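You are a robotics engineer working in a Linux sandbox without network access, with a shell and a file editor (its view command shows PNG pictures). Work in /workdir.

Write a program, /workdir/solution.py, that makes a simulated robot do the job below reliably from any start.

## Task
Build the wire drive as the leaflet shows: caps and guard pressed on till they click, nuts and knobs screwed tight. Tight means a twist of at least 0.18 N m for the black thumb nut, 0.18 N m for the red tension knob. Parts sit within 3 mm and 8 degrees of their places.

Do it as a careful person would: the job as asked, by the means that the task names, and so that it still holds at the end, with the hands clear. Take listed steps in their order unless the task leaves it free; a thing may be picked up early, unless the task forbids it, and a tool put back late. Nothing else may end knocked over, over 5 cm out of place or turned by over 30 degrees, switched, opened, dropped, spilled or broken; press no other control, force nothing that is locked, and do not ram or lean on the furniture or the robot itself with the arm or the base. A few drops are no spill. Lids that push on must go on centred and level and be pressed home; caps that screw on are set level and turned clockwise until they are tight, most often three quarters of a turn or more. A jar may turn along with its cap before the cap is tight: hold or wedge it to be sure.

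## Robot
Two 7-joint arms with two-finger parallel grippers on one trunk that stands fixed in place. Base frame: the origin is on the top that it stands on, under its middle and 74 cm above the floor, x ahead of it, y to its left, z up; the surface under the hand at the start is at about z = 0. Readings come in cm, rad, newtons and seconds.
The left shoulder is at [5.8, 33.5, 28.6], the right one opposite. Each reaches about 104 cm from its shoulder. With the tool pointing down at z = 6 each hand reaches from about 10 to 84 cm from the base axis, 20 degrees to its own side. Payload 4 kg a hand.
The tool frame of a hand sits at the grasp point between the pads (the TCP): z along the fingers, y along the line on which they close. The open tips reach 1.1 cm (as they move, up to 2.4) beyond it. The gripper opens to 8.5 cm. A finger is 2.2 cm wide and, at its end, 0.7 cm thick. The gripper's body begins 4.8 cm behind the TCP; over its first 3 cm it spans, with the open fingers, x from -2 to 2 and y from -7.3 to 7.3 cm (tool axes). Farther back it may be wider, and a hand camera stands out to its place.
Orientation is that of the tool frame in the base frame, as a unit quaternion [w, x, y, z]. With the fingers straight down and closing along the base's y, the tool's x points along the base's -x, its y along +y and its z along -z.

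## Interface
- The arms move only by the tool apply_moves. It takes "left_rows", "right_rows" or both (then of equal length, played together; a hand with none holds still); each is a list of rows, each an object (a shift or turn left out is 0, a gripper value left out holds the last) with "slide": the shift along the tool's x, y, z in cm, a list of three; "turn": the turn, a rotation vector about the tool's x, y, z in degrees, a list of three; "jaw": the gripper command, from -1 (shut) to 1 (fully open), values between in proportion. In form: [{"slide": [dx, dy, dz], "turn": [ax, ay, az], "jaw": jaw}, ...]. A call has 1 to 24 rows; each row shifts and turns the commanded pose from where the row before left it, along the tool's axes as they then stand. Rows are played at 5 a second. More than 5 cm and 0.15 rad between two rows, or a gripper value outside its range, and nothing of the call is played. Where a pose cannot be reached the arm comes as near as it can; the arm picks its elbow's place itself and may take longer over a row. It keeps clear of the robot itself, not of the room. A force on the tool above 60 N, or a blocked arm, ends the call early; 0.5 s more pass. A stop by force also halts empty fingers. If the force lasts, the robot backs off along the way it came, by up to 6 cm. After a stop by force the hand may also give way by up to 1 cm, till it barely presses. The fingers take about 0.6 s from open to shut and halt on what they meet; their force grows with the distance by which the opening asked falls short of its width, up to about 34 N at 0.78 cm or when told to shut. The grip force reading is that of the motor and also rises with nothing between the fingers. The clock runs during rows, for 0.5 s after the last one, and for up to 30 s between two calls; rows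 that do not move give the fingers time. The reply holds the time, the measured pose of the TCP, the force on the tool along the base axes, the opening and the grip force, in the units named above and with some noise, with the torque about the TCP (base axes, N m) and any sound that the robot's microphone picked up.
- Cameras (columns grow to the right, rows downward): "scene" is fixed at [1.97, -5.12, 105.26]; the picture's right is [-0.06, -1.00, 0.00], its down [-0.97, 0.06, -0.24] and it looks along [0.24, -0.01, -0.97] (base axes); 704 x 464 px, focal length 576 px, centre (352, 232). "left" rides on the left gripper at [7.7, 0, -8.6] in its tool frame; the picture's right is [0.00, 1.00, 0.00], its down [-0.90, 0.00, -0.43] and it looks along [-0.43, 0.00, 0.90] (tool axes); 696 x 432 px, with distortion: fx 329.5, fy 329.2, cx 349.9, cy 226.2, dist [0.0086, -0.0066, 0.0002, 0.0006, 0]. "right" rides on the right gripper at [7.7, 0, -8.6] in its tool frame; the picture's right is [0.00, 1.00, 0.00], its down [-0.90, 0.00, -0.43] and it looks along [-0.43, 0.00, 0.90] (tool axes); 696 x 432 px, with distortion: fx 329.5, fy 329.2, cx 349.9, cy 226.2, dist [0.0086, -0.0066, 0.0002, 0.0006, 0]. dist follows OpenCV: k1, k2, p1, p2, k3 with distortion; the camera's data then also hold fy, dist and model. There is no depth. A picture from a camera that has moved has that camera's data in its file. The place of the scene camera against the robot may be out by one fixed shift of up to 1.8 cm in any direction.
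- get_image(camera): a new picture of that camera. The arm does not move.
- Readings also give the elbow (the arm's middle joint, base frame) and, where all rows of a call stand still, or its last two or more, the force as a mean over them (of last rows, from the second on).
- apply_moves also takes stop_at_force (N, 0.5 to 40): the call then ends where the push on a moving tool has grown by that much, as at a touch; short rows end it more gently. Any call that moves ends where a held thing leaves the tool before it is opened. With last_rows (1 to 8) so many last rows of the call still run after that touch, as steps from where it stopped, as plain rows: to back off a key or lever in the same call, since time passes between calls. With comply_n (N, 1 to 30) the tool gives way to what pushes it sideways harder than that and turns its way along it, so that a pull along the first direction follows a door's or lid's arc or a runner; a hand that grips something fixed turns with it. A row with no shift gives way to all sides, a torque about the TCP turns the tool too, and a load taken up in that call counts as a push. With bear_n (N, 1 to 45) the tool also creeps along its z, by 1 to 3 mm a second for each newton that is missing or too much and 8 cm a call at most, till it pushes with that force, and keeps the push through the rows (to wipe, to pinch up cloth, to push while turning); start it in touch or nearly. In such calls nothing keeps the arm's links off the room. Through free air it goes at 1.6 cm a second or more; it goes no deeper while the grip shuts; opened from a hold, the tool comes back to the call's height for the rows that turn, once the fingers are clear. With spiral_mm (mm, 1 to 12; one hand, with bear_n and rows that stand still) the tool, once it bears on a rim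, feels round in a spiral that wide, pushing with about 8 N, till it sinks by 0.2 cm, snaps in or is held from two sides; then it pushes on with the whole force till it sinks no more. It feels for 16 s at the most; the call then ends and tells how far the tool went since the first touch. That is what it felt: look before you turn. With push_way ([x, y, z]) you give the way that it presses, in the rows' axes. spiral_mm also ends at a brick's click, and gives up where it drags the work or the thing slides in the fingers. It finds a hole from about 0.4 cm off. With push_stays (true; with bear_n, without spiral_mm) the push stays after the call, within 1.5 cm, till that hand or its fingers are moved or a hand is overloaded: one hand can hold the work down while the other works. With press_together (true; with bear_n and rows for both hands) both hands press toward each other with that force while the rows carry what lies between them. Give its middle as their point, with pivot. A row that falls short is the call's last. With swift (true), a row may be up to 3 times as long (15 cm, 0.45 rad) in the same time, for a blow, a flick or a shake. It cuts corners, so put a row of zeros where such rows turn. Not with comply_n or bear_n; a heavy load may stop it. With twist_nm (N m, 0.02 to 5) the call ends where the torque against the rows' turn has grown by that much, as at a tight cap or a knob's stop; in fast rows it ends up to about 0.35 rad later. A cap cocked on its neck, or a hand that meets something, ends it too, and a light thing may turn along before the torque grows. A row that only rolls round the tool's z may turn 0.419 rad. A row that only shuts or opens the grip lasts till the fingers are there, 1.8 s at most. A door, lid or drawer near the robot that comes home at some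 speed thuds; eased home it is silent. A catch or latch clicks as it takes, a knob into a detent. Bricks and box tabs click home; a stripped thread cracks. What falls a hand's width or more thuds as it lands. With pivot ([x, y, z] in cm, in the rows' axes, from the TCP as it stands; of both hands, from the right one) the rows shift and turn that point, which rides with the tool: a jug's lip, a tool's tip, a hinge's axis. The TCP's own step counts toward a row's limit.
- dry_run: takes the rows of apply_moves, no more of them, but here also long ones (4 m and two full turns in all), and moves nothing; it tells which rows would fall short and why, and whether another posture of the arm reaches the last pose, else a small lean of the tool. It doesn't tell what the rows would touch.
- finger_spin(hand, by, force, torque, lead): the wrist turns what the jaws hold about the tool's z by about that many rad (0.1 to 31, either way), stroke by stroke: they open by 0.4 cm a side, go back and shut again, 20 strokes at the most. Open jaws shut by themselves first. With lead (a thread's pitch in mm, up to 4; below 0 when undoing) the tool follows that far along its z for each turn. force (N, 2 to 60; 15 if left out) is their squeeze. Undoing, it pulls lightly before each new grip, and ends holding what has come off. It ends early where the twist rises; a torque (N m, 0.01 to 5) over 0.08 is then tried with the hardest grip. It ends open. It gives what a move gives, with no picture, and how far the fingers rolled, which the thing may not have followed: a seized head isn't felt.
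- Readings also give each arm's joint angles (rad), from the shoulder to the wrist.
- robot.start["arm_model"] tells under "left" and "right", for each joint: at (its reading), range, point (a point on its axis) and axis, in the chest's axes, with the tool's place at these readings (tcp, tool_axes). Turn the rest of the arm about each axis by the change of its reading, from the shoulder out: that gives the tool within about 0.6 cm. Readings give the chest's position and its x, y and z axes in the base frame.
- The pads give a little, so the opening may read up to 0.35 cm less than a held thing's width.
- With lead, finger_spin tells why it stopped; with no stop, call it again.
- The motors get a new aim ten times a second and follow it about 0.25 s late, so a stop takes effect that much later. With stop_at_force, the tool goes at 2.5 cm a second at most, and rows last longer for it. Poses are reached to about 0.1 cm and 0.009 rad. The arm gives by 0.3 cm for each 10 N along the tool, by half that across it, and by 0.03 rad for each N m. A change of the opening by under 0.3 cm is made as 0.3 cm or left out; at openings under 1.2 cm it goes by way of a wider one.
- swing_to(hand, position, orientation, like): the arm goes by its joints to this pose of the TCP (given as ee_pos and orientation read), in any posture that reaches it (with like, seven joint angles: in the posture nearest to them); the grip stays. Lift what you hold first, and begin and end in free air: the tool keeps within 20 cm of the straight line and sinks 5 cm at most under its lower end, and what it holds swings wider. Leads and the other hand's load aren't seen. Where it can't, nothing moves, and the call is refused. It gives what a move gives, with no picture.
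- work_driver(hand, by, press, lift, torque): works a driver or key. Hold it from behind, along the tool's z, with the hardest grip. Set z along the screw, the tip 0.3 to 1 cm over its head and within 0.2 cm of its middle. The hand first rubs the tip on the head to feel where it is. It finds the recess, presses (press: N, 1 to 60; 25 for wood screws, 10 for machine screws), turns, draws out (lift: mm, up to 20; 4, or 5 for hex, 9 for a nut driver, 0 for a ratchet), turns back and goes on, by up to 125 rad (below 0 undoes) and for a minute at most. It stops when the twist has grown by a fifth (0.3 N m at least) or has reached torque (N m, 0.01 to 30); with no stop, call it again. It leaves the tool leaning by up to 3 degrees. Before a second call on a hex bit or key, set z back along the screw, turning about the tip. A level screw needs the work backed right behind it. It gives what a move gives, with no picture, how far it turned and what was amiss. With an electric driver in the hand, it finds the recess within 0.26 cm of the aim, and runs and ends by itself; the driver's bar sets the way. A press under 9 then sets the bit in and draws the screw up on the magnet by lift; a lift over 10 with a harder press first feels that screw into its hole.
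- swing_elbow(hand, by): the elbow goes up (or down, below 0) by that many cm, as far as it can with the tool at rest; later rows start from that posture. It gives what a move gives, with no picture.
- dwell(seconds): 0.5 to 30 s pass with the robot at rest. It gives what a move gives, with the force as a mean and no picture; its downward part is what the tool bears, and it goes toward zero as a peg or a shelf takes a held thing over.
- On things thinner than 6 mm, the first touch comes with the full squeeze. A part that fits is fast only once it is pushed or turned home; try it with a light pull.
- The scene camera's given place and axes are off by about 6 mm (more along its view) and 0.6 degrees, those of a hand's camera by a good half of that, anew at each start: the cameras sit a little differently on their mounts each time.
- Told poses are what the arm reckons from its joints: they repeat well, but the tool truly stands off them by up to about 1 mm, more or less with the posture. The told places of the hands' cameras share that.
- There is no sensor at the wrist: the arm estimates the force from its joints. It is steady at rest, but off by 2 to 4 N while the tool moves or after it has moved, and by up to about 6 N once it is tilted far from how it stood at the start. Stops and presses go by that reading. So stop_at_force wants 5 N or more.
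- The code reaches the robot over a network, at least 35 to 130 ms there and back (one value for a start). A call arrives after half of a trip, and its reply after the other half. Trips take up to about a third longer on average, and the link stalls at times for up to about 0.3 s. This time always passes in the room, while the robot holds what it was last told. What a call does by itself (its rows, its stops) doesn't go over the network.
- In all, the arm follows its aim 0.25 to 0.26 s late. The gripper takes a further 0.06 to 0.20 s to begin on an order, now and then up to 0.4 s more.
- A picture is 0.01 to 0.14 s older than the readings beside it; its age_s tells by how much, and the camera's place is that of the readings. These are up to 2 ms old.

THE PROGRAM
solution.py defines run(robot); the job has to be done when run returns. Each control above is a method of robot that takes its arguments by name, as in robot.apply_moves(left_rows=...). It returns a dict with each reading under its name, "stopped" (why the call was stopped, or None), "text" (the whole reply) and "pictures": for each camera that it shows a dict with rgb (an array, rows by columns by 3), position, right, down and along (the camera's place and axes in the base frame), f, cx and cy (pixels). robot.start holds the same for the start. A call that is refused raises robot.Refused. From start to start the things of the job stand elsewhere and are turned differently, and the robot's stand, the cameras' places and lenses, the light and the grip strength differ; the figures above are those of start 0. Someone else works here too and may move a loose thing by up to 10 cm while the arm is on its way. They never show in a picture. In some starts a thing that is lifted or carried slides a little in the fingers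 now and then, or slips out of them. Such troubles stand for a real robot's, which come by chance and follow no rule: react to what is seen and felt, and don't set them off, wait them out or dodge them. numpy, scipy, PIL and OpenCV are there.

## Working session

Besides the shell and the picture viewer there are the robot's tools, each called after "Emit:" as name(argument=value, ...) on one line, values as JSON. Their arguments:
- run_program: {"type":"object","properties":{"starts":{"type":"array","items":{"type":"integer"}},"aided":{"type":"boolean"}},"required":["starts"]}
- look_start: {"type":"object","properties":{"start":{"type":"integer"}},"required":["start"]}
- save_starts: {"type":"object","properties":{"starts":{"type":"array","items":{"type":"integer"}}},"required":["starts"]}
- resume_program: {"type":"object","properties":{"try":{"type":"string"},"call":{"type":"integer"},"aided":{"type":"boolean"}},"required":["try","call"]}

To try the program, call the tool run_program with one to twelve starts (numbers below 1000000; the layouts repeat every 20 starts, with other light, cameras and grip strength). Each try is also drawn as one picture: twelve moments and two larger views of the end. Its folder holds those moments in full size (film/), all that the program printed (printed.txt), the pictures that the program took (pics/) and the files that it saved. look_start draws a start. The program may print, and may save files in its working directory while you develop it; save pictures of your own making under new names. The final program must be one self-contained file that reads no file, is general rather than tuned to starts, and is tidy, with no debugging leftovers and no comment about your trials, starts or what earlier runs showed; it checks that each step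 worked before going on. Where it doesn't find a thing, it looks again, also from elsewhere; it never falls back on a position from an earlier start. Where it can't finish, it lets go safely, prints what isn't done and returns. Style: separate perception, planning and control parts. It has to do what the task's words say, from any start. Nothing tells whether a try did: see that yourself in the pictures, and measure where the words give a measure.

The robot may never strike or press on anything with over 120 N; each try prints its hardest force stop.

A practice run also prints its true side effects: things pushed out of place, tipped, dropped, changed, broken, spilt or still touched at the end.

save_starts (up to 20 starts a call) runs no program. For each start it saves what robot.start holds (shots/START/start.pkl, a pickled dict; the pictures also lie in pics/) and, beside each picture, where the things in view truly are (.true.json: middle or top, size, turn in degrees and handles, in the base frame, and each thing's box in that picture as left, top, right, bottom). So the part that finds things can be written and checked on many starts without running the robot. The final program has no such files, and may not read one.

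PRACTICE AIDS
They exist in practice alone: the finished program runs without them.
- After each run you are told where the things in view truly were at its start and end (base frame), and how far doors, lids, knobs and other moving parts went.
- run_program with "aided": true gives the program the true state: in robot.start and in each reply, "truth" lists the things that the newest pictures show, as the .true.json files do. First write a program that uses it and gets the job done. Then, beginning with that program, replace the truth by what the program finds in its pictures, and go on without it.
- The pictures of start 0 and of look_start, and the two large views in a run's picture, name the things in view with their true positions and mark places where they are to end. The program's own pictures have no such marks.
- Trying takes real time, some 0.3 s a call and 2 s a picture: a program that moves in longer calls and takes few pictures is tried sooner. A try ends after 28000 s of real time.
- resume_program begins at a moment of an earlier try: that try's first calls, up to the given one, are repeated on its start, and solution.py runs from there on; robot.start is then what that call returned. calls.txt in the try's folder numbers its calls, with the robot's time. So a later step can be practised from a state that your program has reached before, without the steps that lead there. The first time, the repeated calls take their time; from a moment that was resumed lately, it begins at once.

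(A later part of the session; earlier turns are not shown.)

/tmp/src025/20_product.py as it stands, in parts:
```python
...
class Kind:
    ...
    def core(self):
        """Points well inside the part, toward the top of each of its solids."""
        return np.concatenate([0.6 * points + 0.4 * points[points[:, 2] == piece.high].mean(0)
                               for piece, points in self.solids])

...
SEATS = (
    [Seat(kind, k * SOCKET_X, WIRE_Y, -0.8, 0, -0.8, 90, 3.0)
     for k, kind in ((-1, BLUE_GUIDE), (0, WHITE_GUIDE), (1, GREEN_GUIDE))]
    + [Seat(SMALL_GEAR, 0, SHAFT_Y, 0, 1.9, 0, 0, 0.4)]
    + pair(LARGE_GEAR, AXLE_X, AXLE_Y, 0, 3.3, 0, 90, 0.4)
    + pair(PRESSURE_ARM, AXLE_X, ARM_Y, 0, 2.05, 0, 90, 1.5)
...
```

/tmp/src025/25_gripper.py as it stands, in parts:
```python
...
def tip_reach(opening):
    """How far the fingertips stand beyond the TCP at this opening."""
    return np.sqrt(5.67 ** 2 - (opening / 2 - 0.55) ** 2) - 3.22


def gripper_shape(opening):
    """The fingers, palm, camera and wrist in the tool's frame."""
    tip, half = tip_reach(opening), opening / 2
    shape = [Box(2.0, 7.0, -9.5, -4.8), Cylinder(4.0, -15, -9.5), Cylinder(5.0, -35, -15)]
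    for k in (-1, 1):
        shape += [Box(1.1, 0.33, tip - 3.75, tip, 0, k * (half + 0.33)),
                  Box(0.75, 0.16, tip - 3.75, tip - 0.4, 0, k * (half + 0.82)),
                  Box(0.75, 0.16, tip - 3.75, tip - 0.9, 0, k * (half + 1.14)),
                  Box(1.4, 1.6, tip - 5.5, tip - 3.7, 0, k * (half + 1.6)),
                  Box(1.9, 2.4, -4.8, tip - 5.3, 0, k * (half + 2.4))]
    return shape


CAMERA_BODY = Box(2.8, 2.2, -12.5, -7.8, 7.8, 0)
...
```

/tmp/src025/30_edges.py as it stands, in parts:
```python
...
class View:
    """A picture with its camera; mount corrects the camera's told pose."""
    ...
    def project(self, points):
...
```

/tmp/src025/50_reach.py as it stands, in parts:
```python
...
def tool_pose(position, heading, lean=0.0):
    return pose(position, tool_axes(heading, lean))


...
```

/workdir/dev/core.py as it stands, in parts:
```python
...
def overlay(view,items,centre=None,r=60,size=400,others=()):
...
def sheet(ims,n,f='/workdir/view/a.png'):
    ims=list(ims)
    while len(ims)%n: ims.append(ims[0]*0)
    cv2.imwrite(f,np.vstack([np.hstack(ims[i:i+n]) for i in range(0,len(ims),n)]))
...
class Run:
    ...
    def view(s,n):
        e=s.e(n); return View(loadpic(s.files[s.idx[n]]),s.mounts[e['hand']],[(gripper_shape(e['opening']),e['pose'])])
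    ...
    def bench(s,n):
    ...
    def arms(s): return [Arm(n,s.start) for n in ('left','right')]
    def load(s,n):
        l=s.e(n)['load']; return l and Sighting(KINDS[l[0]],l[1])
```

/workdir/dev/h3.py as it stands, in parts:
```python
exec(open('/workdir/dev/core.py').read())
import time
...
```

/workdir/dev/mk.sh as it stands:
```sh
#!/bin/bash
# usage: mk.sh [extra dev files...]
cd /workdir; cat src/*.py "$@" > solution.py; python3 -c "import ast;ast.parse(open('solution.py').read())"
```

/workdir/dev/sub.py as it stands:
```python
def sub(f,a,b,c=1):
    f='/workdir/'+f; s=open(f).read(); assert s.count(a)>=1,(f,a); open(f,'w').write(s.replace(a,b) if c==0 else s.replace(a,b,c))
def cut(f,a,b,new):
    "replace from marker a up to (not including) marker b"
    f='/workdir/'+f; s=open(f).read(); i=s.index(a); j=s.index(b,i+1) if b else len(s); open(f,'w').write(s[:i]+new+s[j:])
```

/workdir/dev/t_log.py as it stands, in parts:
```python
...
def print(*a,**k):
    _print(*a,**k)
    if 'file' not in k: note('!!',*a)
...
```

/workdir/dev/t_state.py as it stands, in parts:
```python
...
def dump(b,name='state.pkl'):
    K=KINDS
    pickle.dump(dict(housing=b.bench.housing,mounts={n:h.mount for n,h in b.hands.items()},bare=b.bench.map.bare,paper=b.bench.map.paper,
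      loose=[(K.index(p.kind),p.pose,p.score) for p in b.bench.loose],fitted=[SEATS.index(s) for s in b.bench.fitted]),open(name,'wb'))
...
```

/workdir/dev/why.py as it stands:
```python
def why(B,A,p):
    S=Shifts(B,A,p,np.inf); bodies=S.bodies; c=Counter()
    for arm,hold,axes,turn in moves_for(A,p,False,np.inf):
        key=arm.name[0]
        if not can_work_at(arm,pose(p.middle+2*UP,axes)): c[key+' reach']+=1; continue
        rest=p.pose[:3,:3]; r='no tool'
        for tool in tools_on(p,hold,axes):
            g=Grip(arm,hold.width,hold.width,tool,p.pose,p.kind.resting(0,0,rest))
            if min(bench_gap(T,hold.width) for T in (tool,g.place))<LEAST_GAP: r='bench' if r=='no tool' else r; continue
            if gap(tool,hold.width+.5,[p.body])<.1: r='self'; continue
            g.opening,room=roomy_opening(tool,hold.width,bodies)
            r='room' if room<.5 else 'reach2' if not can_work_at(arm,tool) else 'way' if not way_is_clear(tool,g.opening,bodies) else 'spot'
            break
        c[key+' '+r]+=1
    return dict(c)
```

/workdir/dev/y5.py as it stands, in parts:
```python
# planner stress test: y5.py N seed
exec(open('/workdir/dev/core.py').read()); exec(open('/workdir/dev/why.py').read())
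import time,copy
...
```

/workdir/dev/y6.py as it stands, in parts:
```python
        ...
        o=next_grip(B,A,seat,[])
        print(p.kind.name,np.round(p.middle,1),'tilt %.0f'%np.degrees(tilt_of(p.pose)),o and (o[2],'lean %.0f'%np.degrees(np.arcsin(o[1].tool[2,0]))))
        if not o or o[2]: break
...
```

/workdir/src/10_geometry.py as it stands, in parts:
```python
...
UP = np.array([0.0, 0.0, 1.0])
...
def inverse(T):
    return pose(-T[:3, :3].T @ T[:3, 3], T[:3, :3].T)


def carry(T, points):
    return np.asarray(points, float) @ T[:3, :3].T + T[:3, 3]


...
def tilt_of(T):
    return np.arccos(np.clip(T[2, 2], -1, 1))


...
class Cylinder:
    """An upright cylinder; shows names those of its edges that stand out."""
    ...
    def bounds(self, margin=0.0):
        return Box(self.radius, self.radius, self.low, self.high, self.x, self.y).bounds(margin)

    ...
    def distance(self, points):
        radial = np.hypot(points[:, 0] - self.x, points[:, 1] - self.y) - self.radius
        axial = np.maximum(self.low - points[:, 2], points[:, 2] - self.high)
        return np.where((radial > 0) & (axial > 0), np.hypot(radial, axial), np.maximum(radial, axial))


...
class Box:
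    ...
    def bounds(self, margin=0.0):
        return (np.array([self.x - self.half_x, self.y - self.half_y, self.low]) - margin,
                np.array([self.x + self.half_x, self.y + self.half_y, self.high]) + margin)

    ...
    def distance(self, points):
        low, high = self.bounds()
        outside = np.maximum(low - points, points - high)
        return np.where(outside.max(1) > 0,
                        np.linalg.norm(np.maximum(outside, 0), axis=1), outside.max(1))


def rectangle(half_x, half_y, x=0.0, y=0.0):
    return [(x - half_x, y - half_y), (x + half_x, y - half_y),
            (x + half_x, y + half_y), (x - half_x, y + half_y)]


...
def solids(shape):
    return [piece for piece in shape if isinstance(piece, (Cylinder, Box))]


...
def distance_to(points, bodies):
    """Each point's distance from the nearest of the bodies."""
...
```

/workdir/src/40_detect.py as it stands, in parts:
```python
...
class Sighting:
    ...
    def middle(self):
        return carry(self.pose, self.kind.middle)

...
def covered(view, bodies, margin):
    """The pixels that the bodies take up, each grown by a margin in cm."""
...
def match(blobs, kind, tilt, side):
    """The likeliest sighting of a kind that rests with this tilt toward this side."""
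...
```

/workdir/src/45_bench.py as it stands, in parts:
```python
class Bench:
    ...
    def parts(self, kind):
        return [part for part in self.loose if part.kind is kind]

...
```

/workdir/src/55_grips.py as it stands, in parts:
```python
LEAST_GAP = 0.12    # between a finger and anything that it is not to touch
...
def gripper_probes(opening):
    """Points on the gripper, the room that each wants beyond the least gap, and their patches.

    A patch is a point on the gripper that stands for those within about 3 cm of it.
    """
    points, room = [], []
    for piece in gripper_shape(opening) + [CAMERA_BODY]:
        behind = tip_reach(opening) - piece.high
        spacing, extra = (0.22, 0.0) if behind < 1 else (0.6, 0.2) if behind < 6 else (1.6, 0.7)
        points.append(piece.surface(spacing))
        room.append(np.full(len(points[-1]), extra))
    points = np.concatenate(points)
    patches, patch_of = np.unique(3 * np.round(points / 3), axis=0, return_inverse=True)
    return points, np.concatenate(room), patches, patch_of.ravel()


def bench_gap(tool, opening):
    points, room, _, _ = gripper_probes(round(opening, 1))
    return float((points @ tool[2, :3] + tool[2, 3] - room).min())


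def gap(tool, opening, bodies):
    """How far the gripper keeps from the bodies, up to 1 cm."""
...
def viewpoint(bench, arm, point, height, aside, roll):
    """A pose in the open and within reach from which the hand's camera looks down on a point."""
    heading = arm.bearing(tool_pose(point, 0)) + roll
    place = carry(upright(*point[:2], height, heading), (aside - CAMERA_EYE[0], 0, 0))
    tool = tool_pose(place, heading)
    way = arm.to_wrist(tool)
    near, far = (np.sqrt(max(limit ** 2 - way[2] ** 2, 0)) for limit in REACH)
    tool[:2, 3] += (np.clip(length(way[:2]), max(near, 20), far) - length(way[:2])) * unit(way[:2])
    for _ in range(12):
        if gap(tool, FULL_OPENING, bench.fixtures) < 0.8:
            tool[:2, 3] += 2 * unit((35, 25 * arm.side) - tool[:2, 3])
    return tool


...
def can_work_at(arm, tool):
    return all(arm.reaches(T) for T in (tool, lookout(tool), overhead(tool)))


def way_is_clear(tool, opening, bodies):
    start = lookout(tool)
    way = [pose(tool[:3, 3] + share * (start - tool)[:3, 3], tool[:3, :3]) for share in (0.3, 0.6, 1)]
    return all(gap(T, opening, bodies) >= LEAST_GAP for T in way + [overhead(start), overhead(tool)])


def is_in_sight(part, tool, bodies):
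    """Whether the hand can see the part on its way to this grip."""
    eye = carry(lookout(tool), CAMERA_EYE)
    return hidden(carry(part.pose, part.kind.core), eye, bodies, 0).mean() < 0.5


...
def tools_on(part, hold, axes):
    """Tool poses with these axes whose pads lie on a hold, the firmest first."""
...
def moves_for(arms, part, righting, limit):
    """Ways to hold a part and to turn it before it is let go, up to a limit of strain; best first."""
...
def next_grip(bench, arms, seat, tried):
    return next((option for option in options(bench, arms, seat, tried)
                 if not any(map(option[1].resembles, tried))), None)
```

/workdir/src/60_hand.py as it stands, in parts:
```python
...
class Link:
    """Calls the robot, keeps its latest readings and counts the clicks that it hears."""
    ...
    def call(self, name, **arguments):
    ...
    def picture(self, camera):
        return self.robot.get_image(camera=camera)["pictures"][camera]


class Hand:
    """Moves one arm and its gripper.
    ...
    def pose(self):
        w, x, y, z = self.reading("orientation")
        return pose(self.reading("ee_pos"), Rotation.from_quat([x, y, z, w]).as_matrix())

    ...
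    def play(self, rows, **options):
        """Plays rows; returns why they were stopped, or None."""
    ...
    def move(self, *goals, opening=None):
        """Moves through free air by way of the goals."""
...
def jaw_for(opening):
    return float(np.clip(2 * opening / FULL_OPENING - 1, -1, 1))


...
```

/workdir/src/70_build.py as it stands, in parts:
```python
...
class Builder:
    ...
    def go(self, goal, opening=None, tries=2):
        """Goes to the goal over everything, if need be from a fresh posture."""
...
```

```bash
cd /workdir; export OMP_NUM_THREADS=1 OPENBLAS_NUM_THREADS=1; cat > dev/cases.py <<'E'
# collects "grip None" moments: (run, next picture number, seat index)
import re
def cases(pattern='027_start*'):
    out=[]
    for d in sorted(glob.glob('/workdir/runs/'+pattern)):
        L=open(d+'/trace.txt').read().split('\n'); seat=None; seen=set()
        for i,l in enumerate(L):
            if l.startswith('== '): seat=int(l.split()[1])
            if l.startswith('  grip None') and seat not in seen:
                seen.add(seat)
                n=next((int(m[1]) for x in L[i:] if (m:=re.match(r' #(\d+) picture',x))),None)
                if n: out.append((os.path.basename(d),n,seat))
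    return out
E
cat > dev/k1.py <<'E'
exec(open('/workdir/dev/core.py').read()); exec(open('/workdir/dev/why.py').read()); exec(open('/workdir/dev/cases.py').read())
import time
ims=[]
for run,n,si in cases()+cases('024_start*')+cases('025_start*'):
    R=Run(run); B=R.bench(n); A=R.arms(); seat=SEATS[si]
    for p in B.parts(seat.kind):
        t=time.time(); g=next_grip(B,A,seat,[])
        near=sorted((round(float(distance_to(carry(p.pose,p.kind.hull),[q.body]).min()),1),q.kind.name) for q in B.loose if q is not p)[:2]
        print(run,n,si,p.kind.name,'tilt %.0f'%np.degrees(tilt_of(p.pose)),p.middle,'H',carry(inverse(B.housing),p.middle),'askew' if p.is_askew else '',near,'fix %.1f'%distance_to(p.middle[None],B.fixtures)[0],'grip' if g else None,'%.0fs'%(time.time()-t)); print('    ',why(B,A,p))
        ns=R.ns(); k=ns.index(n); im=overlay(R.view(ns[min(k+2,len(ns)-1)]),[(p.kind.shape,p.pose)],r=130,size=340); cv2.putText(im,run[-2:]+' %d'%n,(5,20),0,.6,(0,0,255),2); ims.append(im)
sheet(ims,4)
E
timeout 550 python3 dev/k1.py
```

```text
027_start48 512 14 axle cap tilt 169 [48.012 -4.095  0.666] H [ 3.103 16.419 -3.771] askew [(16.4, 'black thumb nut'), (17.2, 'red tension knob')] fix 3.6 None 8s
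     {'r room': 339, 'l room': 318, 'r reach': 143, 'l reach': 176, 'r spot': 1, 'l bench': 10, 'r bench': 21}
027_start49 317 12 gear guard tilt 90 [ 39.937 -27.989   1.499] H [17.068  8.289 -2.881]  [(3.9, 'axle cap'), (7.0, 'red tension knob')] fix 10.5 grip 0s
     {'r spot': 102, 'r reach': 96, 'r room': 20, 'r bench': 34}
027_start49 466 14 axle cap tilt 180 [ 40.253 -28.232   0.6  ] H [17.315  8.6   -3.778]  [(7.5, 'red tension knob'), (9.5, 'red tension knob')] fix 10.1 grip 46s
     {'r spot': 248, 'r reach': 184, 'r room': 72}
027_start50 301 7 pressure arm tilt 115 [  9.095 -31.745   1.082] H [ 25.747 -22.532  -3.338]  [(8.0, 'red tension knob'), (10.9, 'axle cap')] fix -1.1 None 0s
     {'r reach': 269, 'r self': 7, 'r bench': 14, 'r room': 4}
027_start50 395 9 grooved feed roll tilt 0 [42.584 -2.274  0.575] H [-3.68  10.966 -3.803]  [(16.0, 'gear guard'), (22.8, 'axle cap')] fix 12.0 None 12s
     {'r room': 351, 'r reach': 143, 'l room': 346, 'l reach': 148, 'r bench': 10, 'l bench': 10}
027_start53 183 11 pressure roll tilt 0 [ 42.638 -19.744   0.56 ] H [ 3.609 11.123 -3.883]  [(17.7, 'red tension knob'), (18.0, 'black thumb nut')] fix 9.2 None 6s
     {'r room': 328, 'r reach': 160, 'r bench': 16}
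027_start57 173 7 pressure arm tilt 115 [  8.373 -31.795   1.082] H [ 15.868 -23.218  -3.359]  [(12.1, 'pressure roll'), (18.0, 'axle cap')] fix -1.1 None 0s
     {'r reach': 274, 'r self': 5, 'r bench': 11, 'r room': 4}
027_start58 522 14 axle cap tilt 179 [ 39.325 -16.109   4.925] H [0.12  7.652 0.471] askew [(22.8, 'red tension knob'), (33.7, 'black thumb nut')] fix 15.6 None 92s
     {'r room': 265, 'r reach': 139, 'r spot': 98, 'r reach2': 2}
027_start59 66 1 white wire guide tilt 90 [37.759 17.889  0.8  ] H [-13.837   6.168  -3.577]  [(0.1, 'grooved feed roll'), (6.4, 'large gear')] fix 16.8 None 2s
     {'l self': 25, 'l room': 29, 'l reach': 30}
025_start43 32 0 blue wire guide tilt 0 [16.829 34.75   2.   ] H [-40.769 -14.784  -2.404]  [(6.1, 'white wire guide'), (10.9, 'grooved feed roll')] fix 6.3 grip 0s
     {'l reach': 80, 'l spot': 4}
```

View /workdir/view/a.png

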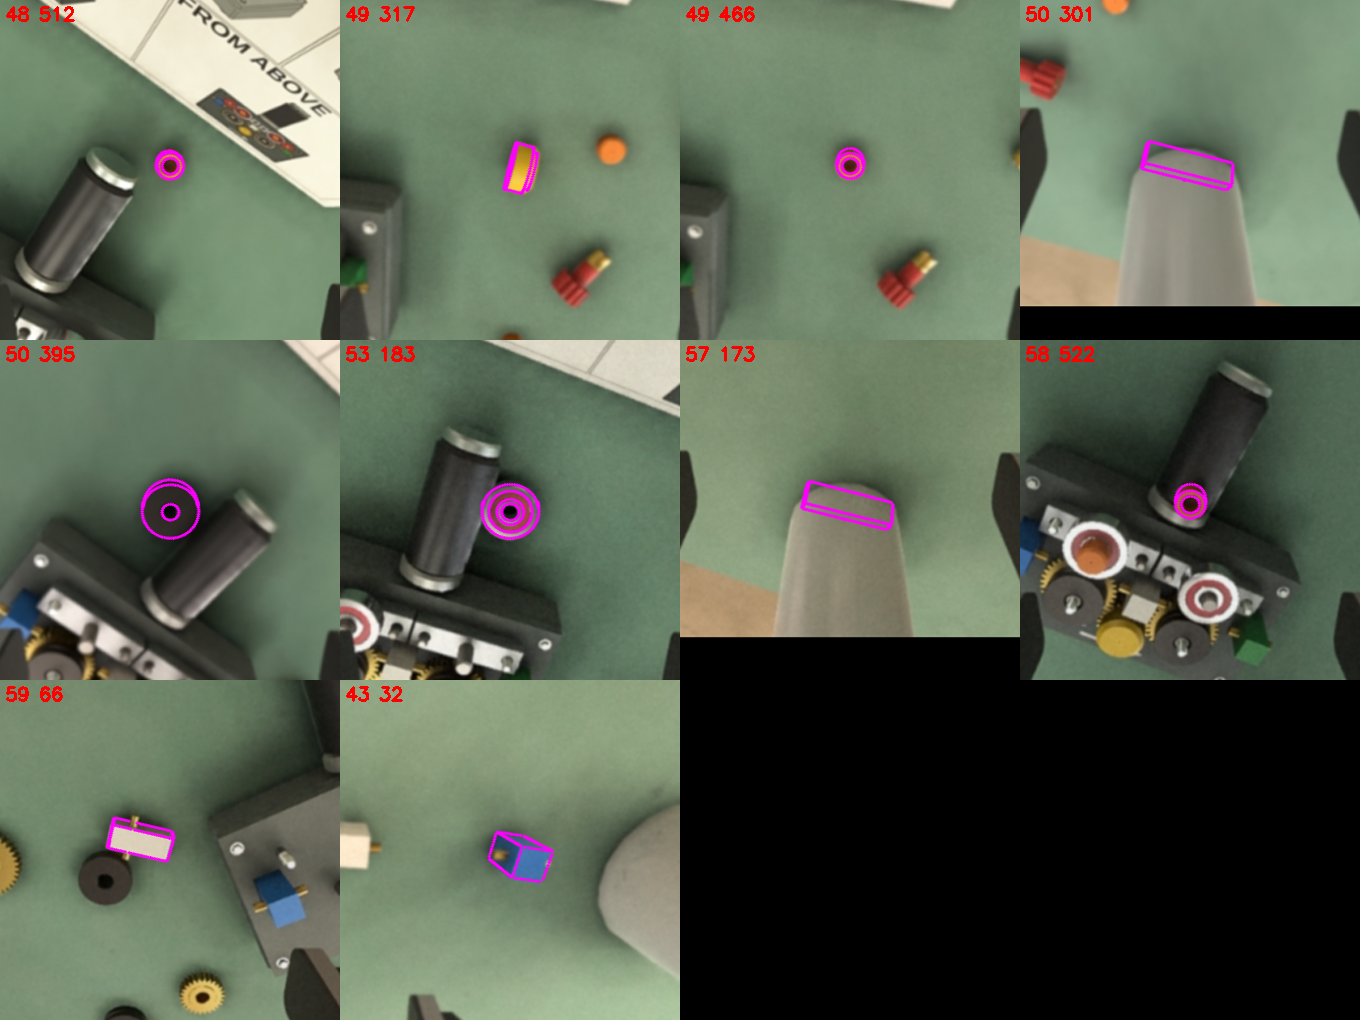

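```bash
cd /workdir; export OMP_NUM_THREADS=1 OPENBLAS_NUM_THREADS=1; cat > dev/k2.py <<'E'
exec(open('/workdir/dev/core.py').read())
def limiter(tool,opening,bodies,names):
    points,room,_,_=gripper_probes(round(opening,1)); best=(9,)
    for (shape,T),nm in zip(bodies,names):
        P=carry(inverse(T)@tool,points)
        for j,piece in enumerate(solids(shape)):
            d=piece.distance(P)-room; k=d.argmin()
            if d[k]<best[0]: best=(round(float(d[k]),2),nm,j,(points[k]-[0,0,tip_reach(opening)]).round(1).tolist())
    return best
for run,n,si in [('027_start48',512,14),('027_start50',395,9),('027_start53',183,11),('027_start59',66,1)]:
    R=Run(run); B=R.bench(n); A=R.arms(); seat=SEATS[si]; p=B.parts(seat.kind)[0]
    bodies=B.bodies(without=p); names=['fix%d'%k for k in range(len(B.fixtures))]+['housing']+[s.kind.name for s in B.fitted]+['loose '+q.kind.name for q in B.loose if q is not p]
    res=[]
    for arm,hold,axes,turn in moves_for(A,p,False,np.inf):
        if not can_work_at(arm,pose(p.middle+2*UP,axes)): continue
        for k,tool in enumerate(tools_on(p,hold,axes)):
            if bench_gap(tool,hold.width)<LEAST_GAP or gap(tool,hold.width+.5,[p.body])<.1: continue
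            res.append((gap(tool,hold.width+.6,bodies),k,arm,hold,tool))
            if k>8: break
    res.sort(key=lambda r:-r[0]); print(run,p.kind.name,len(res))
    for g,k,arm,hold,tool in res[:40:5]:
        L=inverse(B.housing)@tool
        print('  %.2f'%g,k,arm.name,hold.width,'z',L[:3,2].round(2),'y',L[:3,1].round(2),limiter(tool,hold.width+.6,bodies,names),way_is_clear(tool,hold.width+.6,bodies),is_in_sight(p,tool,bodies))
E
timeout 570 python3 dev/k2.py
```

```text
027_start48 axle cap 991
  0.31 11 right 1.7 z [ 0.06 -0.11 -0.99] y [-0.94  0.32 -0.1 ] (0.31, 'housing', 10, [1.4, 1.2, -3.7]) True True
  0.26 8 right 1.7 z [ 0.11 -0.08 -0.99] y [-0.82  0.55 -0.14] (0.26, 'housing', 10, [1.4, 1.2, -3.7]) True False
  0.01 6 right 1.7 z [ 0.09 -0.03 -1.  ] y [-0.94  0.32 -0.1 ] (0.01, 'housing', 10, [1.4, 1.2, -3.7]) True True
  -0.07 8 right 1.7 z [ 0.06 -0.15 -0.99] y [-0.82  0.55 -0.14] (-0.07, 'fix4', 0, [-2.0, 7.0, -7.2]) True True
  -0.23 12 right 1.7 z [ 0.24 -0.01 -0.97] y [ 0.65 -0.74  0.17] (-0.23, 'fix4', 0, [2.0, -7.0, -7.2]) True True
  -0.26 13 left 1.7 z [-0.02 -0.35 -0.94] y [-0.94  0.32 -0.1 ] (-0.26, 'fix4', 0, [-2.0, 7.0, -7.2]) True True
  -0.29 12 right 1.7 z [ 0.03 -0.19 -0.98] y [-0.94  0.32 -0.1 ] (-0.29, 'housing', 10, [1.1, 1.2, 0.0]) False True
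  -0.30 8 left 1.7 z [ 0.04 -0.18 -0.98] y [-1.    0.07 -0.05] (-0.3, 'housing', 10, [1.1, 1.3, 0.0]) False True
027_start50 grooved feed roll 1057
  -0.14 13 right 3.7 z [ 0.33 -0.09 -0.94] y [ 0.26  0.97 -0.  ] (-0.14, 'housing', 10, [-1.1, 2.8, 0.0]) True True
  -0.21 8 right 3.7 z [-0. -0. -1.] y [-0. -1.  0.] (-0.21, 'pressure arm', 1, [0.7, 7.0, -7.0]) True False
  -0.22 3 right 3.7 z [-0. -0. -1.] y [ 0.  1. -0.] (-0.22, 'pressure arm', 0, [-1.9, -7.0, -5.3]) True True
  -0.23 8 right 3.7 z [ 0.17 -0.05 -0.98] y [-0.26 -0.97  0.  ] (-0.23, 'housing', 10, [1.1, -2.8, 0.0]) False True
  -0.23 13 left 3.7 z [ 0.34 -0.   -0.94] y [ 0.  1. -0.] (-0.23, 'pressure arm', 0, [0.3, -7.0, -5.3]) True True
  -0.23 12 right 3.7 z [ 0.26 -0.   -0.97] y [-0. -1.  0.] (-0.23, 'pressure arm', 0, [-0.8, 7.0, -5.3]) True True
  -0.23 15 left 3.7 z [ 0.5  -0.   -0.87] y [-0. -1.  0.] (-0.23, 'pressure arm', 0, [0.3, 7.0, -5.3]) True True
  -0.23 8 right 3.7 z [ 0.17 -0.   -0.98] y [ 0.  1. -0.] (-0.23, 'pressure arm', 0, [0.8, -7.0, -5.3]) True True
027_start53 pressure roll 505
  -0.08 13 right 3.7 z [-0.34 -0.   -0.94] y [-0.  1.  0.] (-0.08, 'pressure arm', 0, [-0.3, -7.0, -5.3]) True True
  -0.08 8 right 3.7 z [-0.17 -0.   -0.98] y [-0.  1.  0.] (-0.08, 'pressure arm', 1, [0.7, -7.0, -7.0]) True True
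  -0.14 11 right 3.7 z [ 0.09  0.   -1.  ] y [-0.  1.  0.] (-0.14, 'pressure arm', 1, [-0.7, -7.0, -7.0]) True False
  -0.19 18 right 3.7 z [-0.79 -0.21 -0.57] y [-0.26  0.97  0.  ] (-0.19, 'housing', 9, [0.3, -7.0, -5.3]) True True
  -0.21 13 right 3.7 z [-0.33 -0.09 -0.94] y [-0.26  0.97  0.  ] (-0.21, 'housing', 10, [1.1, 2.8, 0.0]) True True
  -0.25 15 right 3.7 z [-0.5  -0.   -0.87] y [-0.  1.  0.] (-0.25, 'housing', 9, [-1.9, -7.0, -5.3]) True True
  -0.33 8 right 3.7 z [-0.08 -0.02 -1.  ] y [ 0.26 -0.97 -0.  ] (-0.33, 'housing', 10, [-1.4, -2.7, -3.7]) False True
  -0.38 11 right 3.7 z [-0.08  0.02 -1.  ] y [0.26 0.97 0.  ] (-0.38, 'pressure arm', 1, [-0.7, -7.0, -7.0]) True True
027_start59 white wire guide 89
  -0.27 5 left 4.0 z [-0.  0. -1.] y [ 0.78 -0.63 -0.  ] (-0.27, 'blue wire guide', 1, [-0.7, 7.0, -7.0]) True True
  -0.31 18 left 1.6 z [ 0.27 -0.22 -0.94] y [ 0.63  0.78 -0.  ] (-0.31, 'loose grooved feed roll', 0, [0.3, -2.1, -0.4]) True True
  -0.34 0 left 4.0 z [ 0.11  0.13 -0.98] y [ 0.78 -0.63 -0.  ] (-0.34, 'blue wire guide', 1, [2.0, 7.0, -7.0]) True True
  -0.38 5 left 4.0 z [ 0.05  0.07 -1.  ] y [ 0.78 -0.63 -0.  ] (-0.38, 'blue wire guide', 1, [0.7, 7.0, -7.0]) False True
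  -0.41 4 left 4.0 z [ 0.11  0.13 -0.98] y [ 0.78 -0.63 -0.  ] (-0.41, 'blue wire guide', 1, [0.7, 7.0, -7.0]) True True
  -0.43 0 left 4.0 z [-0.  0. -1.] y [-0.78  0.63  0.  ] (-0.43, 'blue wire guide', 1, [-0.7, -7.0, -7.0]) True True
  -0.45 6 left 4.0 z [ 0.11  0.13 -0.98] y [ 0.78 -0.63 -0.  ] (-0.45, 'blue wire guide', 1, [0.7, 7.0, -7.0]) True True
  -0.48 4 left 4.0 z [ 0.11  0.13 -0.98] y [-0.78  0.63  0.  ] (-0.48, 'blue wire guide', 1, [-2.0, -7.0, -7.0]) True True
```

```bash
cd /workdir; ls runs | awk -F_ '{print $1}' | uniq -c | tr '\n' ' '; ls dev; cat src/30_edges.py | sed -n 1,70p
```

```text
      1 002       1 003       1 004       1 005       4 006       1 007       1 008       1 009       1 010       1 011       1 012       1 013       1 014       1 015       1 016       2 017       1 018      10 019      12 020       1 021       1 022       1 023      12 024      12 025       1 026      12 027       1 028       1 029 ba.pkl
ba.py
ba2.pkl
ba2.py
cal0.pkl
cases.py
core.py
f.sh
fails.pkl
fails1.pkl
fails2.pkl
geo.py
h1.py
h2.py
h3.py
k1.py
k2.py
lib0.py
lint.py
mk.sh
p1.py
parts.py
parts2.py
pins.py
pv.py
seats.py
stress.sh
sub.py
t_a.py
t_b.py
t_c.py
t_d.py
t_drop.py
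t_log.py
t_reach.py
t_state.py
t_survey.py
t_swing.py
tr.sh
v1.py
v10.py
v11.py
v12.py
v2.py
v3.py
v4.py
v5.py
v6.py
v7.py
v8.py
v9.py
w1.py
w2.py
w3.py
w4.py
why.py
x1.py
x10.py
x11.py
x12.py
x13.py
x14.py
x15.py
x16.py
x2.py
x3.py
x4.py
x5.py
x6.py
x7.py
x8.py
x9.py
y1.py
y2.py
y3.py
y4.py
y5.py
y6.py
y7.py
y8.py
y9.py
z1.py
z2.py
z3.py
z4.py
z5.py

# ----------------------------------------------------------------------------
# Perception
# ----------------------------------------------------------------------------

TABLE_COLOUR = np.array([0.82, 1.0, 0.84], np.float32)
PAINTS = {
    # red less green, blue less yellow, tolerance, share that glare leaves, brightness range
    "table": (-0.165, -0.065, 0.075, 1.0, 0.3, 1.4),
    "blue": (-0.32, 0.48, 0.2, 0.6, 0.2, 9), "green": (-0.5, -0.17, 0.15, 0.6, 0.15, 9),
    "brass": (0.13, -0.45, 0.16, 0.45, 0.15, 9), "yellow": (0.15, -0.66, 0.15, 0.7, 0.3, 9),
    "orange": (0.41, -0.52, 0.15, 0.65, 0.3, 9), "red": (0.58, -0.33, 0.16, 0.65, 0.2, 9),
    "seal": (0.58, -0.31, 0.13, 0.28, 0.3, 9), "black": (0.04, -0.07, 0.13, 1.0, -1, 0.95),
    "white": (0.01, -0.05, 0.13, 1.0, 0.6, 9), "steel": (0.02, -0.04, 0.14, 1.0, 0.3, 9),
    "plate": (-0.03, -0.06, 0.09, 1.0, 0.2, 0.95), "hole": (0.0, -0.1, 2.0, 1.0, -1, 0.7)}


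class View:
    """A picture with its camera; mount corrects the camera's told pose."""

    def __init__(self, picture, mount=np.zeros(6), blockers=()):
        axes = np.array([picture[name] for name in ("right", "down", "along")], float).T
        left, _, right = np.linalg.svd(axes)
        self.told = pose(picture["position"], left @ right)
        self.focal = np.array([picture["f"], picture.get("fy", picture["f"])])
        self.centre = np.array([picture["cx"], picture["cy"]])
        self.distortion = np.array(picture.get("dist", np.zeros(5)), float)
        self.image = cv2.GaussianBlur(picture["rgb"].astype(np.float32), (0, 0), 0.7)
        self.blockers = list(blockers)
        self.remount(mount)

    def remount(self, mount):
        self.pose = nudged(self.told, mount)
        self.eye = self.pose[:3, 3]

    def project(self, points):
        local = (np.asarray(points, float) - self.eye) @ self.pose[:3, :3]
        depth = np.maximum(local[..., 2], 1e-3)
        x, y = np.clip(local[..., 0] / depth, -2, 2), np.clip(local[..., 1] / depth, -2, 2)
        k1, k2, p1, p2, k3 = self.distortion
        r2 = x * x + y * y
        gain = 1 + r2 * (k1 + r2 * (k2 + r2 * k3))
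        bent = [x * gain + 2 * p1 * x * y + p2 * (r2 + 2 * x * x),
                y * gain + 2 * p2 * x * y + p1 * (r2 + 2 * y * y)]
        return np.stack(bent, -1) * self.focal + self.centre

    def on_level(self, pixels, z):
        """The points at height z that show in these pixels."""
        plain = (np.asarray(pixels, float).reshape(-1, 1, 2) - self.centre) / self.focal
        plain = cv2.undistortPoints(plain, np.eye(3), self.distortion).reshape(-1, 2)
        ways = np.c_[plain, np.ones(len(plain))] @ self.pose[:3, :3].T
        return self.eye + ways * ((z - self.eye[2]) / np.minimum(ways[:, 2], -1e-3))[:, None]

    def inside(self, pixels, border=4):
        rows, columns = self.image.shape[:2]
        return ((pixels > border) & (pixels < (columns - border, rows - border))).all(-1)

    def colours(self, pixels):
        grid = np.asarray(pixels, np.float32)
        grid = grid.reshape(-1, grid.shape[-2], 2)
        values = cv2.remap(self.image, grid, None, cv2.INTER_CUBIC,
                           borderMode=cv2.BORDER_REPLICATE)
        return values.reshape(*np.shape(pixels)[:-1], 3)

    @cached_property
    def tints(self):
        """Hue and brightness of each pixel, with the bench top as the standard."""
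        pixels = self.image[::4, ::4].reshape(-1, 3)
        greenness = (2 * pixels[:, 1] - pixels[:, 0] - pixels[:, 2]) / (pixels.sum(1) + 30)
        typical = np.percentile(greenness, 85)
```

```bash
cd /workdir; cat > dev/t_shape.py <<'E'

def run(robot):
    import pickle
    link=Link(robot); l=Hand(link,'left'); r=Hand(link,'right'); out=[]
    def swing(h,goal):
        x,y,z,w=Rotation.from_matrix(goal[:3,:3]).as_quat()
        link.call('swing_to',hand=h.name,position=goal[:3,3].tolist(),orientation=[w,x,y,z]); h.aim=h.pose
    swing(r,tool_pose((40,-25,34),np.radians(90),np.radians(70)))
    r.move(tool_pose((40,-14,32),np.radians(90),np.radians(70)))
    for heading,openings in ((90,(8.53,6,4.3,2.3,0)),(0,(0,4.3))):
        l.move(tool_pose((40,9,17),np.radians(heading),np.radians(-35 if heading else 0)))
        for w in openings:
            l.play([{'jaw':jaw_for(w)}]); link.call('dwell',seconds=0.5)
            out.append((link.picture('right'),l.pose,l.opening))
    pickle.dump(out,open('shape.pkl','wb'))
E
dev/mk.sh dev/t_shape.py
```

```text
(no output)
```

Emit:
run_program(starts=[0])

```text
start 0: the program ran to its end; ended at 33 s after 26 calls; force stops 0; side effects: none; picture: runs/030_start0/film.png
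truly, at the start (base frame, cm): small gear middle [44.3, 19.1, 0.6], turned -116.0 degrees; blue wire guide middle [50.3, 11.9, 2.0], turned -156.0 degrees; white wire guide middle [57.4, 14.9, 2.0], turned -29.0 degrees; green wire guide middle [26.0, 30.8, 2.0], turned 59.0 degrees; large gear middle [47.4, 28.6, 0.6], turned 13.0 degrees; grooved feed roll middle [18.4, 13.3, 0.6], turned 170.0 degrees; pressure arm middle [34.8, -32.9, 1.6], turned 140.0 degrees; pressure roll middle [18.0, -28.2, 0.6], turned 27.0 degrees; large gear middle [21.3, 4.9, 0.6], turned -155.0 degrees; grooved feed roll middle [37.2, 25.9, 0.6], turned -100.0 degrees; pressure arm middle [50.2, -40.2, 1.6], turned -129.0 degrees; pressure roll middle [32.5, -23.3, 0.6], turned -129.0 degrees; gear guard middle [22.9, -37.3, 0.7], turned 101.0 degrees; black thumb nut middle [28.0, 22.0, 1.5], turned -6.0 degrees; axle cap middle [25.4, -50.1, 0.6], turned -65.0 degrees; red tension knob middle [43.6, -32.0, 1.1], turned -82.0 degrees
truly, at the end (base frame, cm): small gear middle [44.3, 19.1, 0.6], turned -116.0 degrees; blue wire guide middle [50.3, 11.9, 2.0], turned -156.0 degrees; white wire guide middle [57.4, 14.9, 2.0], turned -29.0 degrees; green wire guide middle [26.0, 30.8, 2.0], turned 59.0 degrees; large gear middle [47.4, 28.6, 0.6], turned 13.0 degrees; grooved feed roll middle [18.4, 13.3, 0.6], turned 170.0 degrees; pressure arm middle [34.8, -32.9, 1.6], turned 140.0 degrees; pressure roll middle [18.0, -28.2, 0.6], turned 27.0 degrees; large gear middle [21.3, 4.9, 0.6], turned -155.0 degrees; grooved feed roll middle [37.2, 25.9, 0.6], turned -100.0 degrees; pressure arm middle [50.2, -40.2, 1.6], turned -129.0 degrees; pressure roll middle [32.5, -23.3,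 0.6], turned -129.0 degrees; gear guard middle [22.9, -37.3, 0.7], turned 101.0 degrees; black thumb nut middle [28.0, 22.0, 1.5], turned -6.0 degrees; axle cap middle [25.4, -50.1, 0.6], turned -65.0 degrees; red tension knob middle [43.6, -32.0, 1.1], turned -82.0 degrees
```

```bash
cd /workdir; cat > dev/k3.py <<'E'
exec(open('/workdir/dev/core.py').read())
D=pickle.load(open('/workdir/runs/030_start0/shape.pkl','rb')); ims=[]
for pic,T,w in D[:6]:
    v=View(pic); tip=tip_reach(w); k=30
    # rectify the plane x=+1.2 (toward camera side unknown) -> use x=0
    ys,zs=np.meshgrid(np.arange(-9,9,1/k),np.arange(-15,3,1/k))
    front=abs((inverse(T)@v.pose)[0,3])>10
    P=np.stack([0*ys,ys,zs],-1) if front else np.stack([ys,0*ys,zs],-1)
    im=cv2.remap(pic['rgb'][:,:,::-1].copy(),np.float32(v.project(carry(T,P))),None,cv2.INTER_CUBIC)
    im=np.uint8(255*(im/255.)**.6)
    for b in gripper_shape(w)+[CAMERA_BODY]:
        lo,hi=b.bounds(); a=1 if front else 0
        cv2.rectangle(im,(int((lo[a]+9)*k),int((lo[2]+15)*k)),(int((hi[a]+9)*k),int((hi[2]+15)*k)),(255,0,255),1)
    print(w,(inverse(T)@v.pose)[:3,3]); ims.append(im)
sheet(ims,3)
E
python3 dev/k3.py
```

```text
8.53 [-37.774   0.12   -4.183]
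6.03 [-37.774   0.12   -4.183]
4.33 [-37.774   0.11   -4.183]
2.32 [-37.774   0.11   -4.183]
0.0 [-37.774   0.12   -4.183]
0.0 [ -0.107  28.56  -25.083]
```

View /workdir/view/a.png

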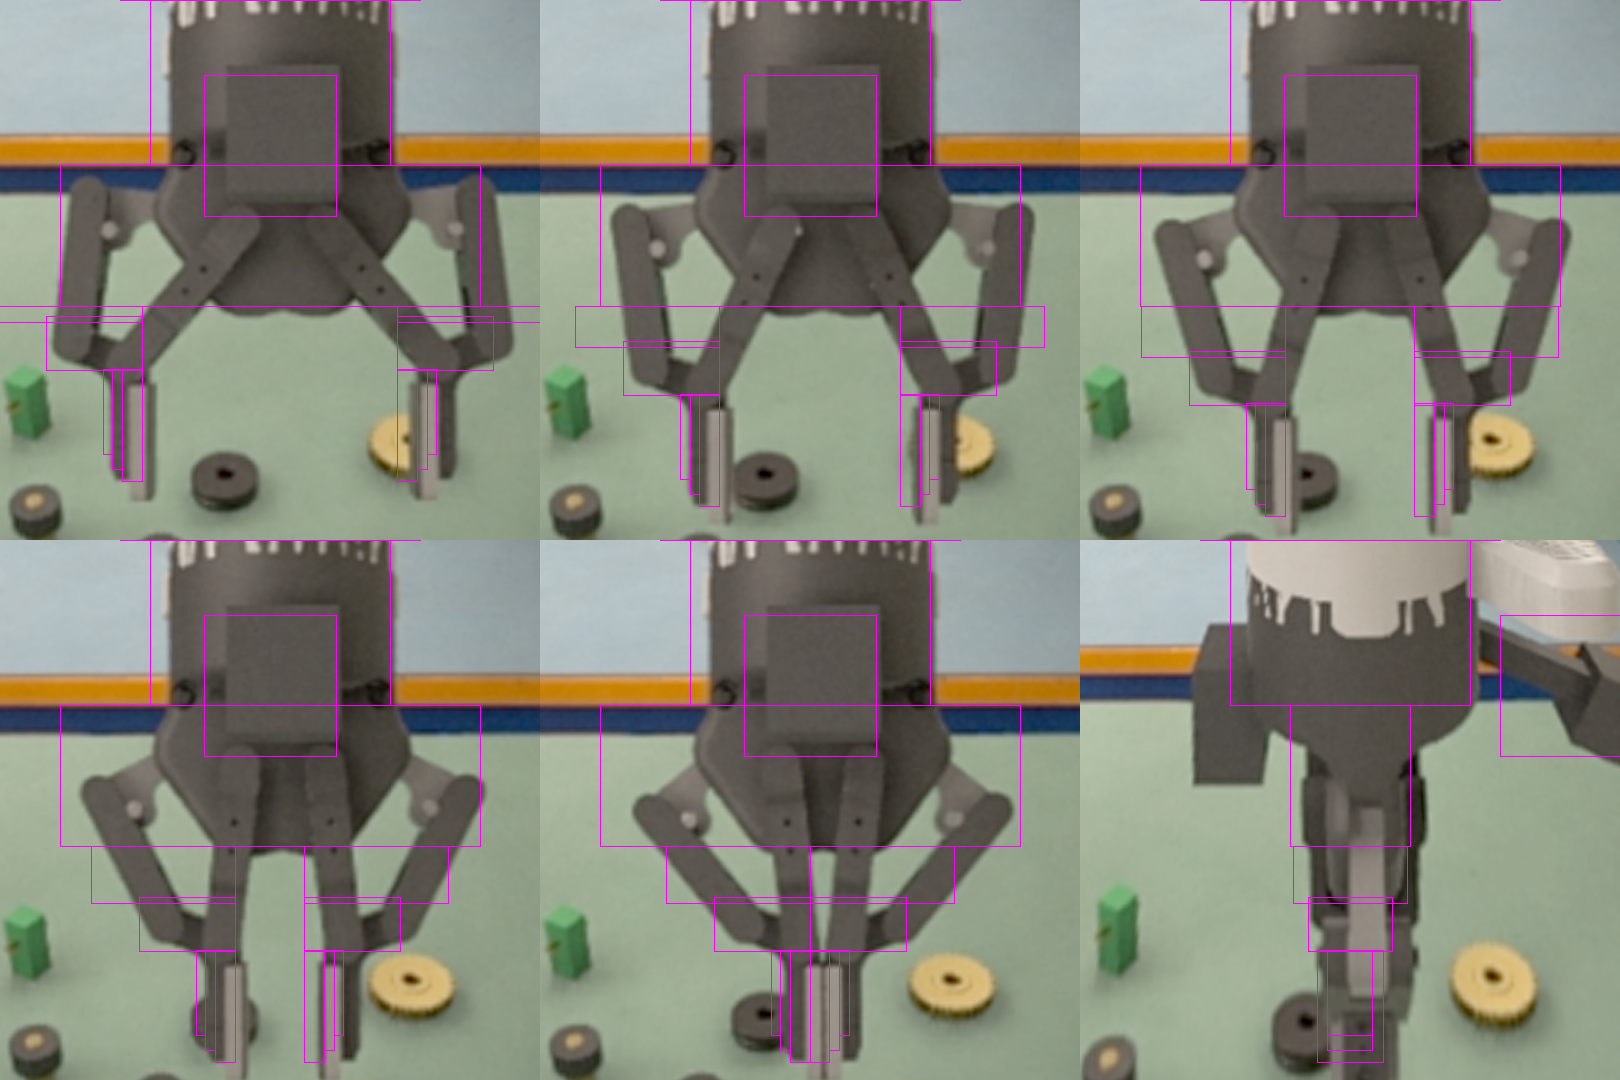

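```bash
cd /workdir; cat > /tmp/e.py <<'E'
exec(open('/workdir/dev/sub.py').read())
f='src/25_gripper.py'
cut(f,'def gripper_shape','CAMERA_EYE','''def outer_link(opening):
    """The slanted bar that drives a finger, as steps: their two ends in z and how far out they go."""
    crank = 0.59 - np.arcsin((opening / 2 - 0.55) / 5.67)
    y = 3.85 + 3.18 * np.cos(crank), opening / 2 + 3.45
    z = -8.35 + 3.18 * np.sin(crank), tip_reach(opening) - 5.0
    levels = np.linspace(z[0] - 0.8, z[1] + 0.6, 6)
    return [(low, high, np.interp([low, high], z, y).max()) for low, high in zip(levels, levels[1:])]


@lru_cache(maxsize=None)
def gripper_shape(opening):
    """The fingers with their links, the palm and the wrist in the tool's frame."""
    tip, half = tip_reach(opening), opening / 2
    shape = [Box(2.0, 4.3, -9.0, -4.8), Cylinder(4.0, -15, -9.0), Cylinder(5.0, -35, -15)]
    for k in (-1, 1):
        shape += [Box(1.1, 0.33, tip - 3.75, tip, 0, k * (half + 0.33)),
                  Box(0.75, 0.16, tip - 3.75, tip - 0.4, 0, k * (half + 0.82)),
                  Box(0.75, 0.16, tip - 3.75, tip - 0.9, 0, k * (half + 1.14)),
                  Box(1.4, 1.0, tip - 5.7, tip - 3.7, 0, k * (half + 1.0)),
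                  Box(1.4, 0.6, tip - 5.7, tip - 4.2, 0, k * (half + 2.6)),
                  Box(1.95, 0.7 + half / 8, -6.0, tip - 4.5, 0, k * (0.7 + half * 7 / 8))]
        shape += [Box(0.7, 1.0, low, high, 0, k * (out - 1.0)) for low, high, out in outer_link(opening)]
    return shape


HAND_FITTINGS = [Box(2.8, 2.2, -12.5, -7.8, 7.8, 0), Box(1.3, 1.9, -13.3, -8.2, -4.3, 0)]
''')
f='src/55_grips.py'
sub(f,'gripper_shape(opening) + [CAMERA_BODY]','gripper_shape(opening) + HAND_FITTINGS')
sub(f,'(0.6, 0.2) if behind < 6 else (1.6, 0.7)','(0.6, 0.2) if behind < 9 else (1.6, 0.7)')
E
python3 /tmp/e.py; sed -i 's/CAMERA_BODY\]/]+HAND_FITTINGS/' dev/k3.py; python3 - <<'E'
s=open('/workdir/dev/k3.py').read()
s=s.replace("v=View(pic);","v=View(pic); T=T@pose((0,.42,.55)) if w>0 or not ims or len(ims)<5 else T@pose((.42,0,.55));").replace("D[:6]","[D[0],D[2],D[4]]")
s=s.replace("sheet(ims,3)","""
R=Run('027_start49'); got={}
for n in R.ns():
    w=R.e(n)['opening']; got.setdefault(8.5 if w>8 else 5 if 4.5<w<5.6 else 2 if 1.5<w<2.4 else 0,n)
for w in (8.5,5,2):
    v=R.view(got[w]); im=np.uint8(np.clip(v.image,0,255))[:,:,::-1].copy()
    cv2.drawContours(im,cv2.findContours(covered(v,v.blockers,0.0),cv2.RETR_LIST,1)[0],-1,(255,0,255),1)
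    ims.append(cv2.copyMakeBorder(cv2.resize(im,(540,335)),0,205,0,0,0))
sheet(ims,3)
cv2.imwrite('/workdir/view/a.png',cv2.imread('/workdir/view/a.png')[:875])
print([len(gripper_probes(w)[0]) for w in (2.,5.)])
""")
open('/workdir/dev/k3.py','w').write(s)
E
python3 dev/k3.py; cat dev/stress.sh
```

```text
8.53 [-37.774  -0.3    -4.733]
4.33 [-37.774  -0.31   -4.733]
0.0 [-37.774  -0.3    -4.733]
[4831, 4883]
export OMP_NUM_THREADS=1 OPENBLAS_NUM_THREADS=1
(timeout 560 python3 -u dev/y5.py ${1:-250} 1 $2 > /tmp/o1 &  timeout 560 python3 -u dev/y5.py ${1:-250} 2 $2 > /tmp/o2; wait); cat /tmp/o1 /tmp/o2 | sed "s/col.leaf.hous.part//; s/'//g" | cut -c1-150
```

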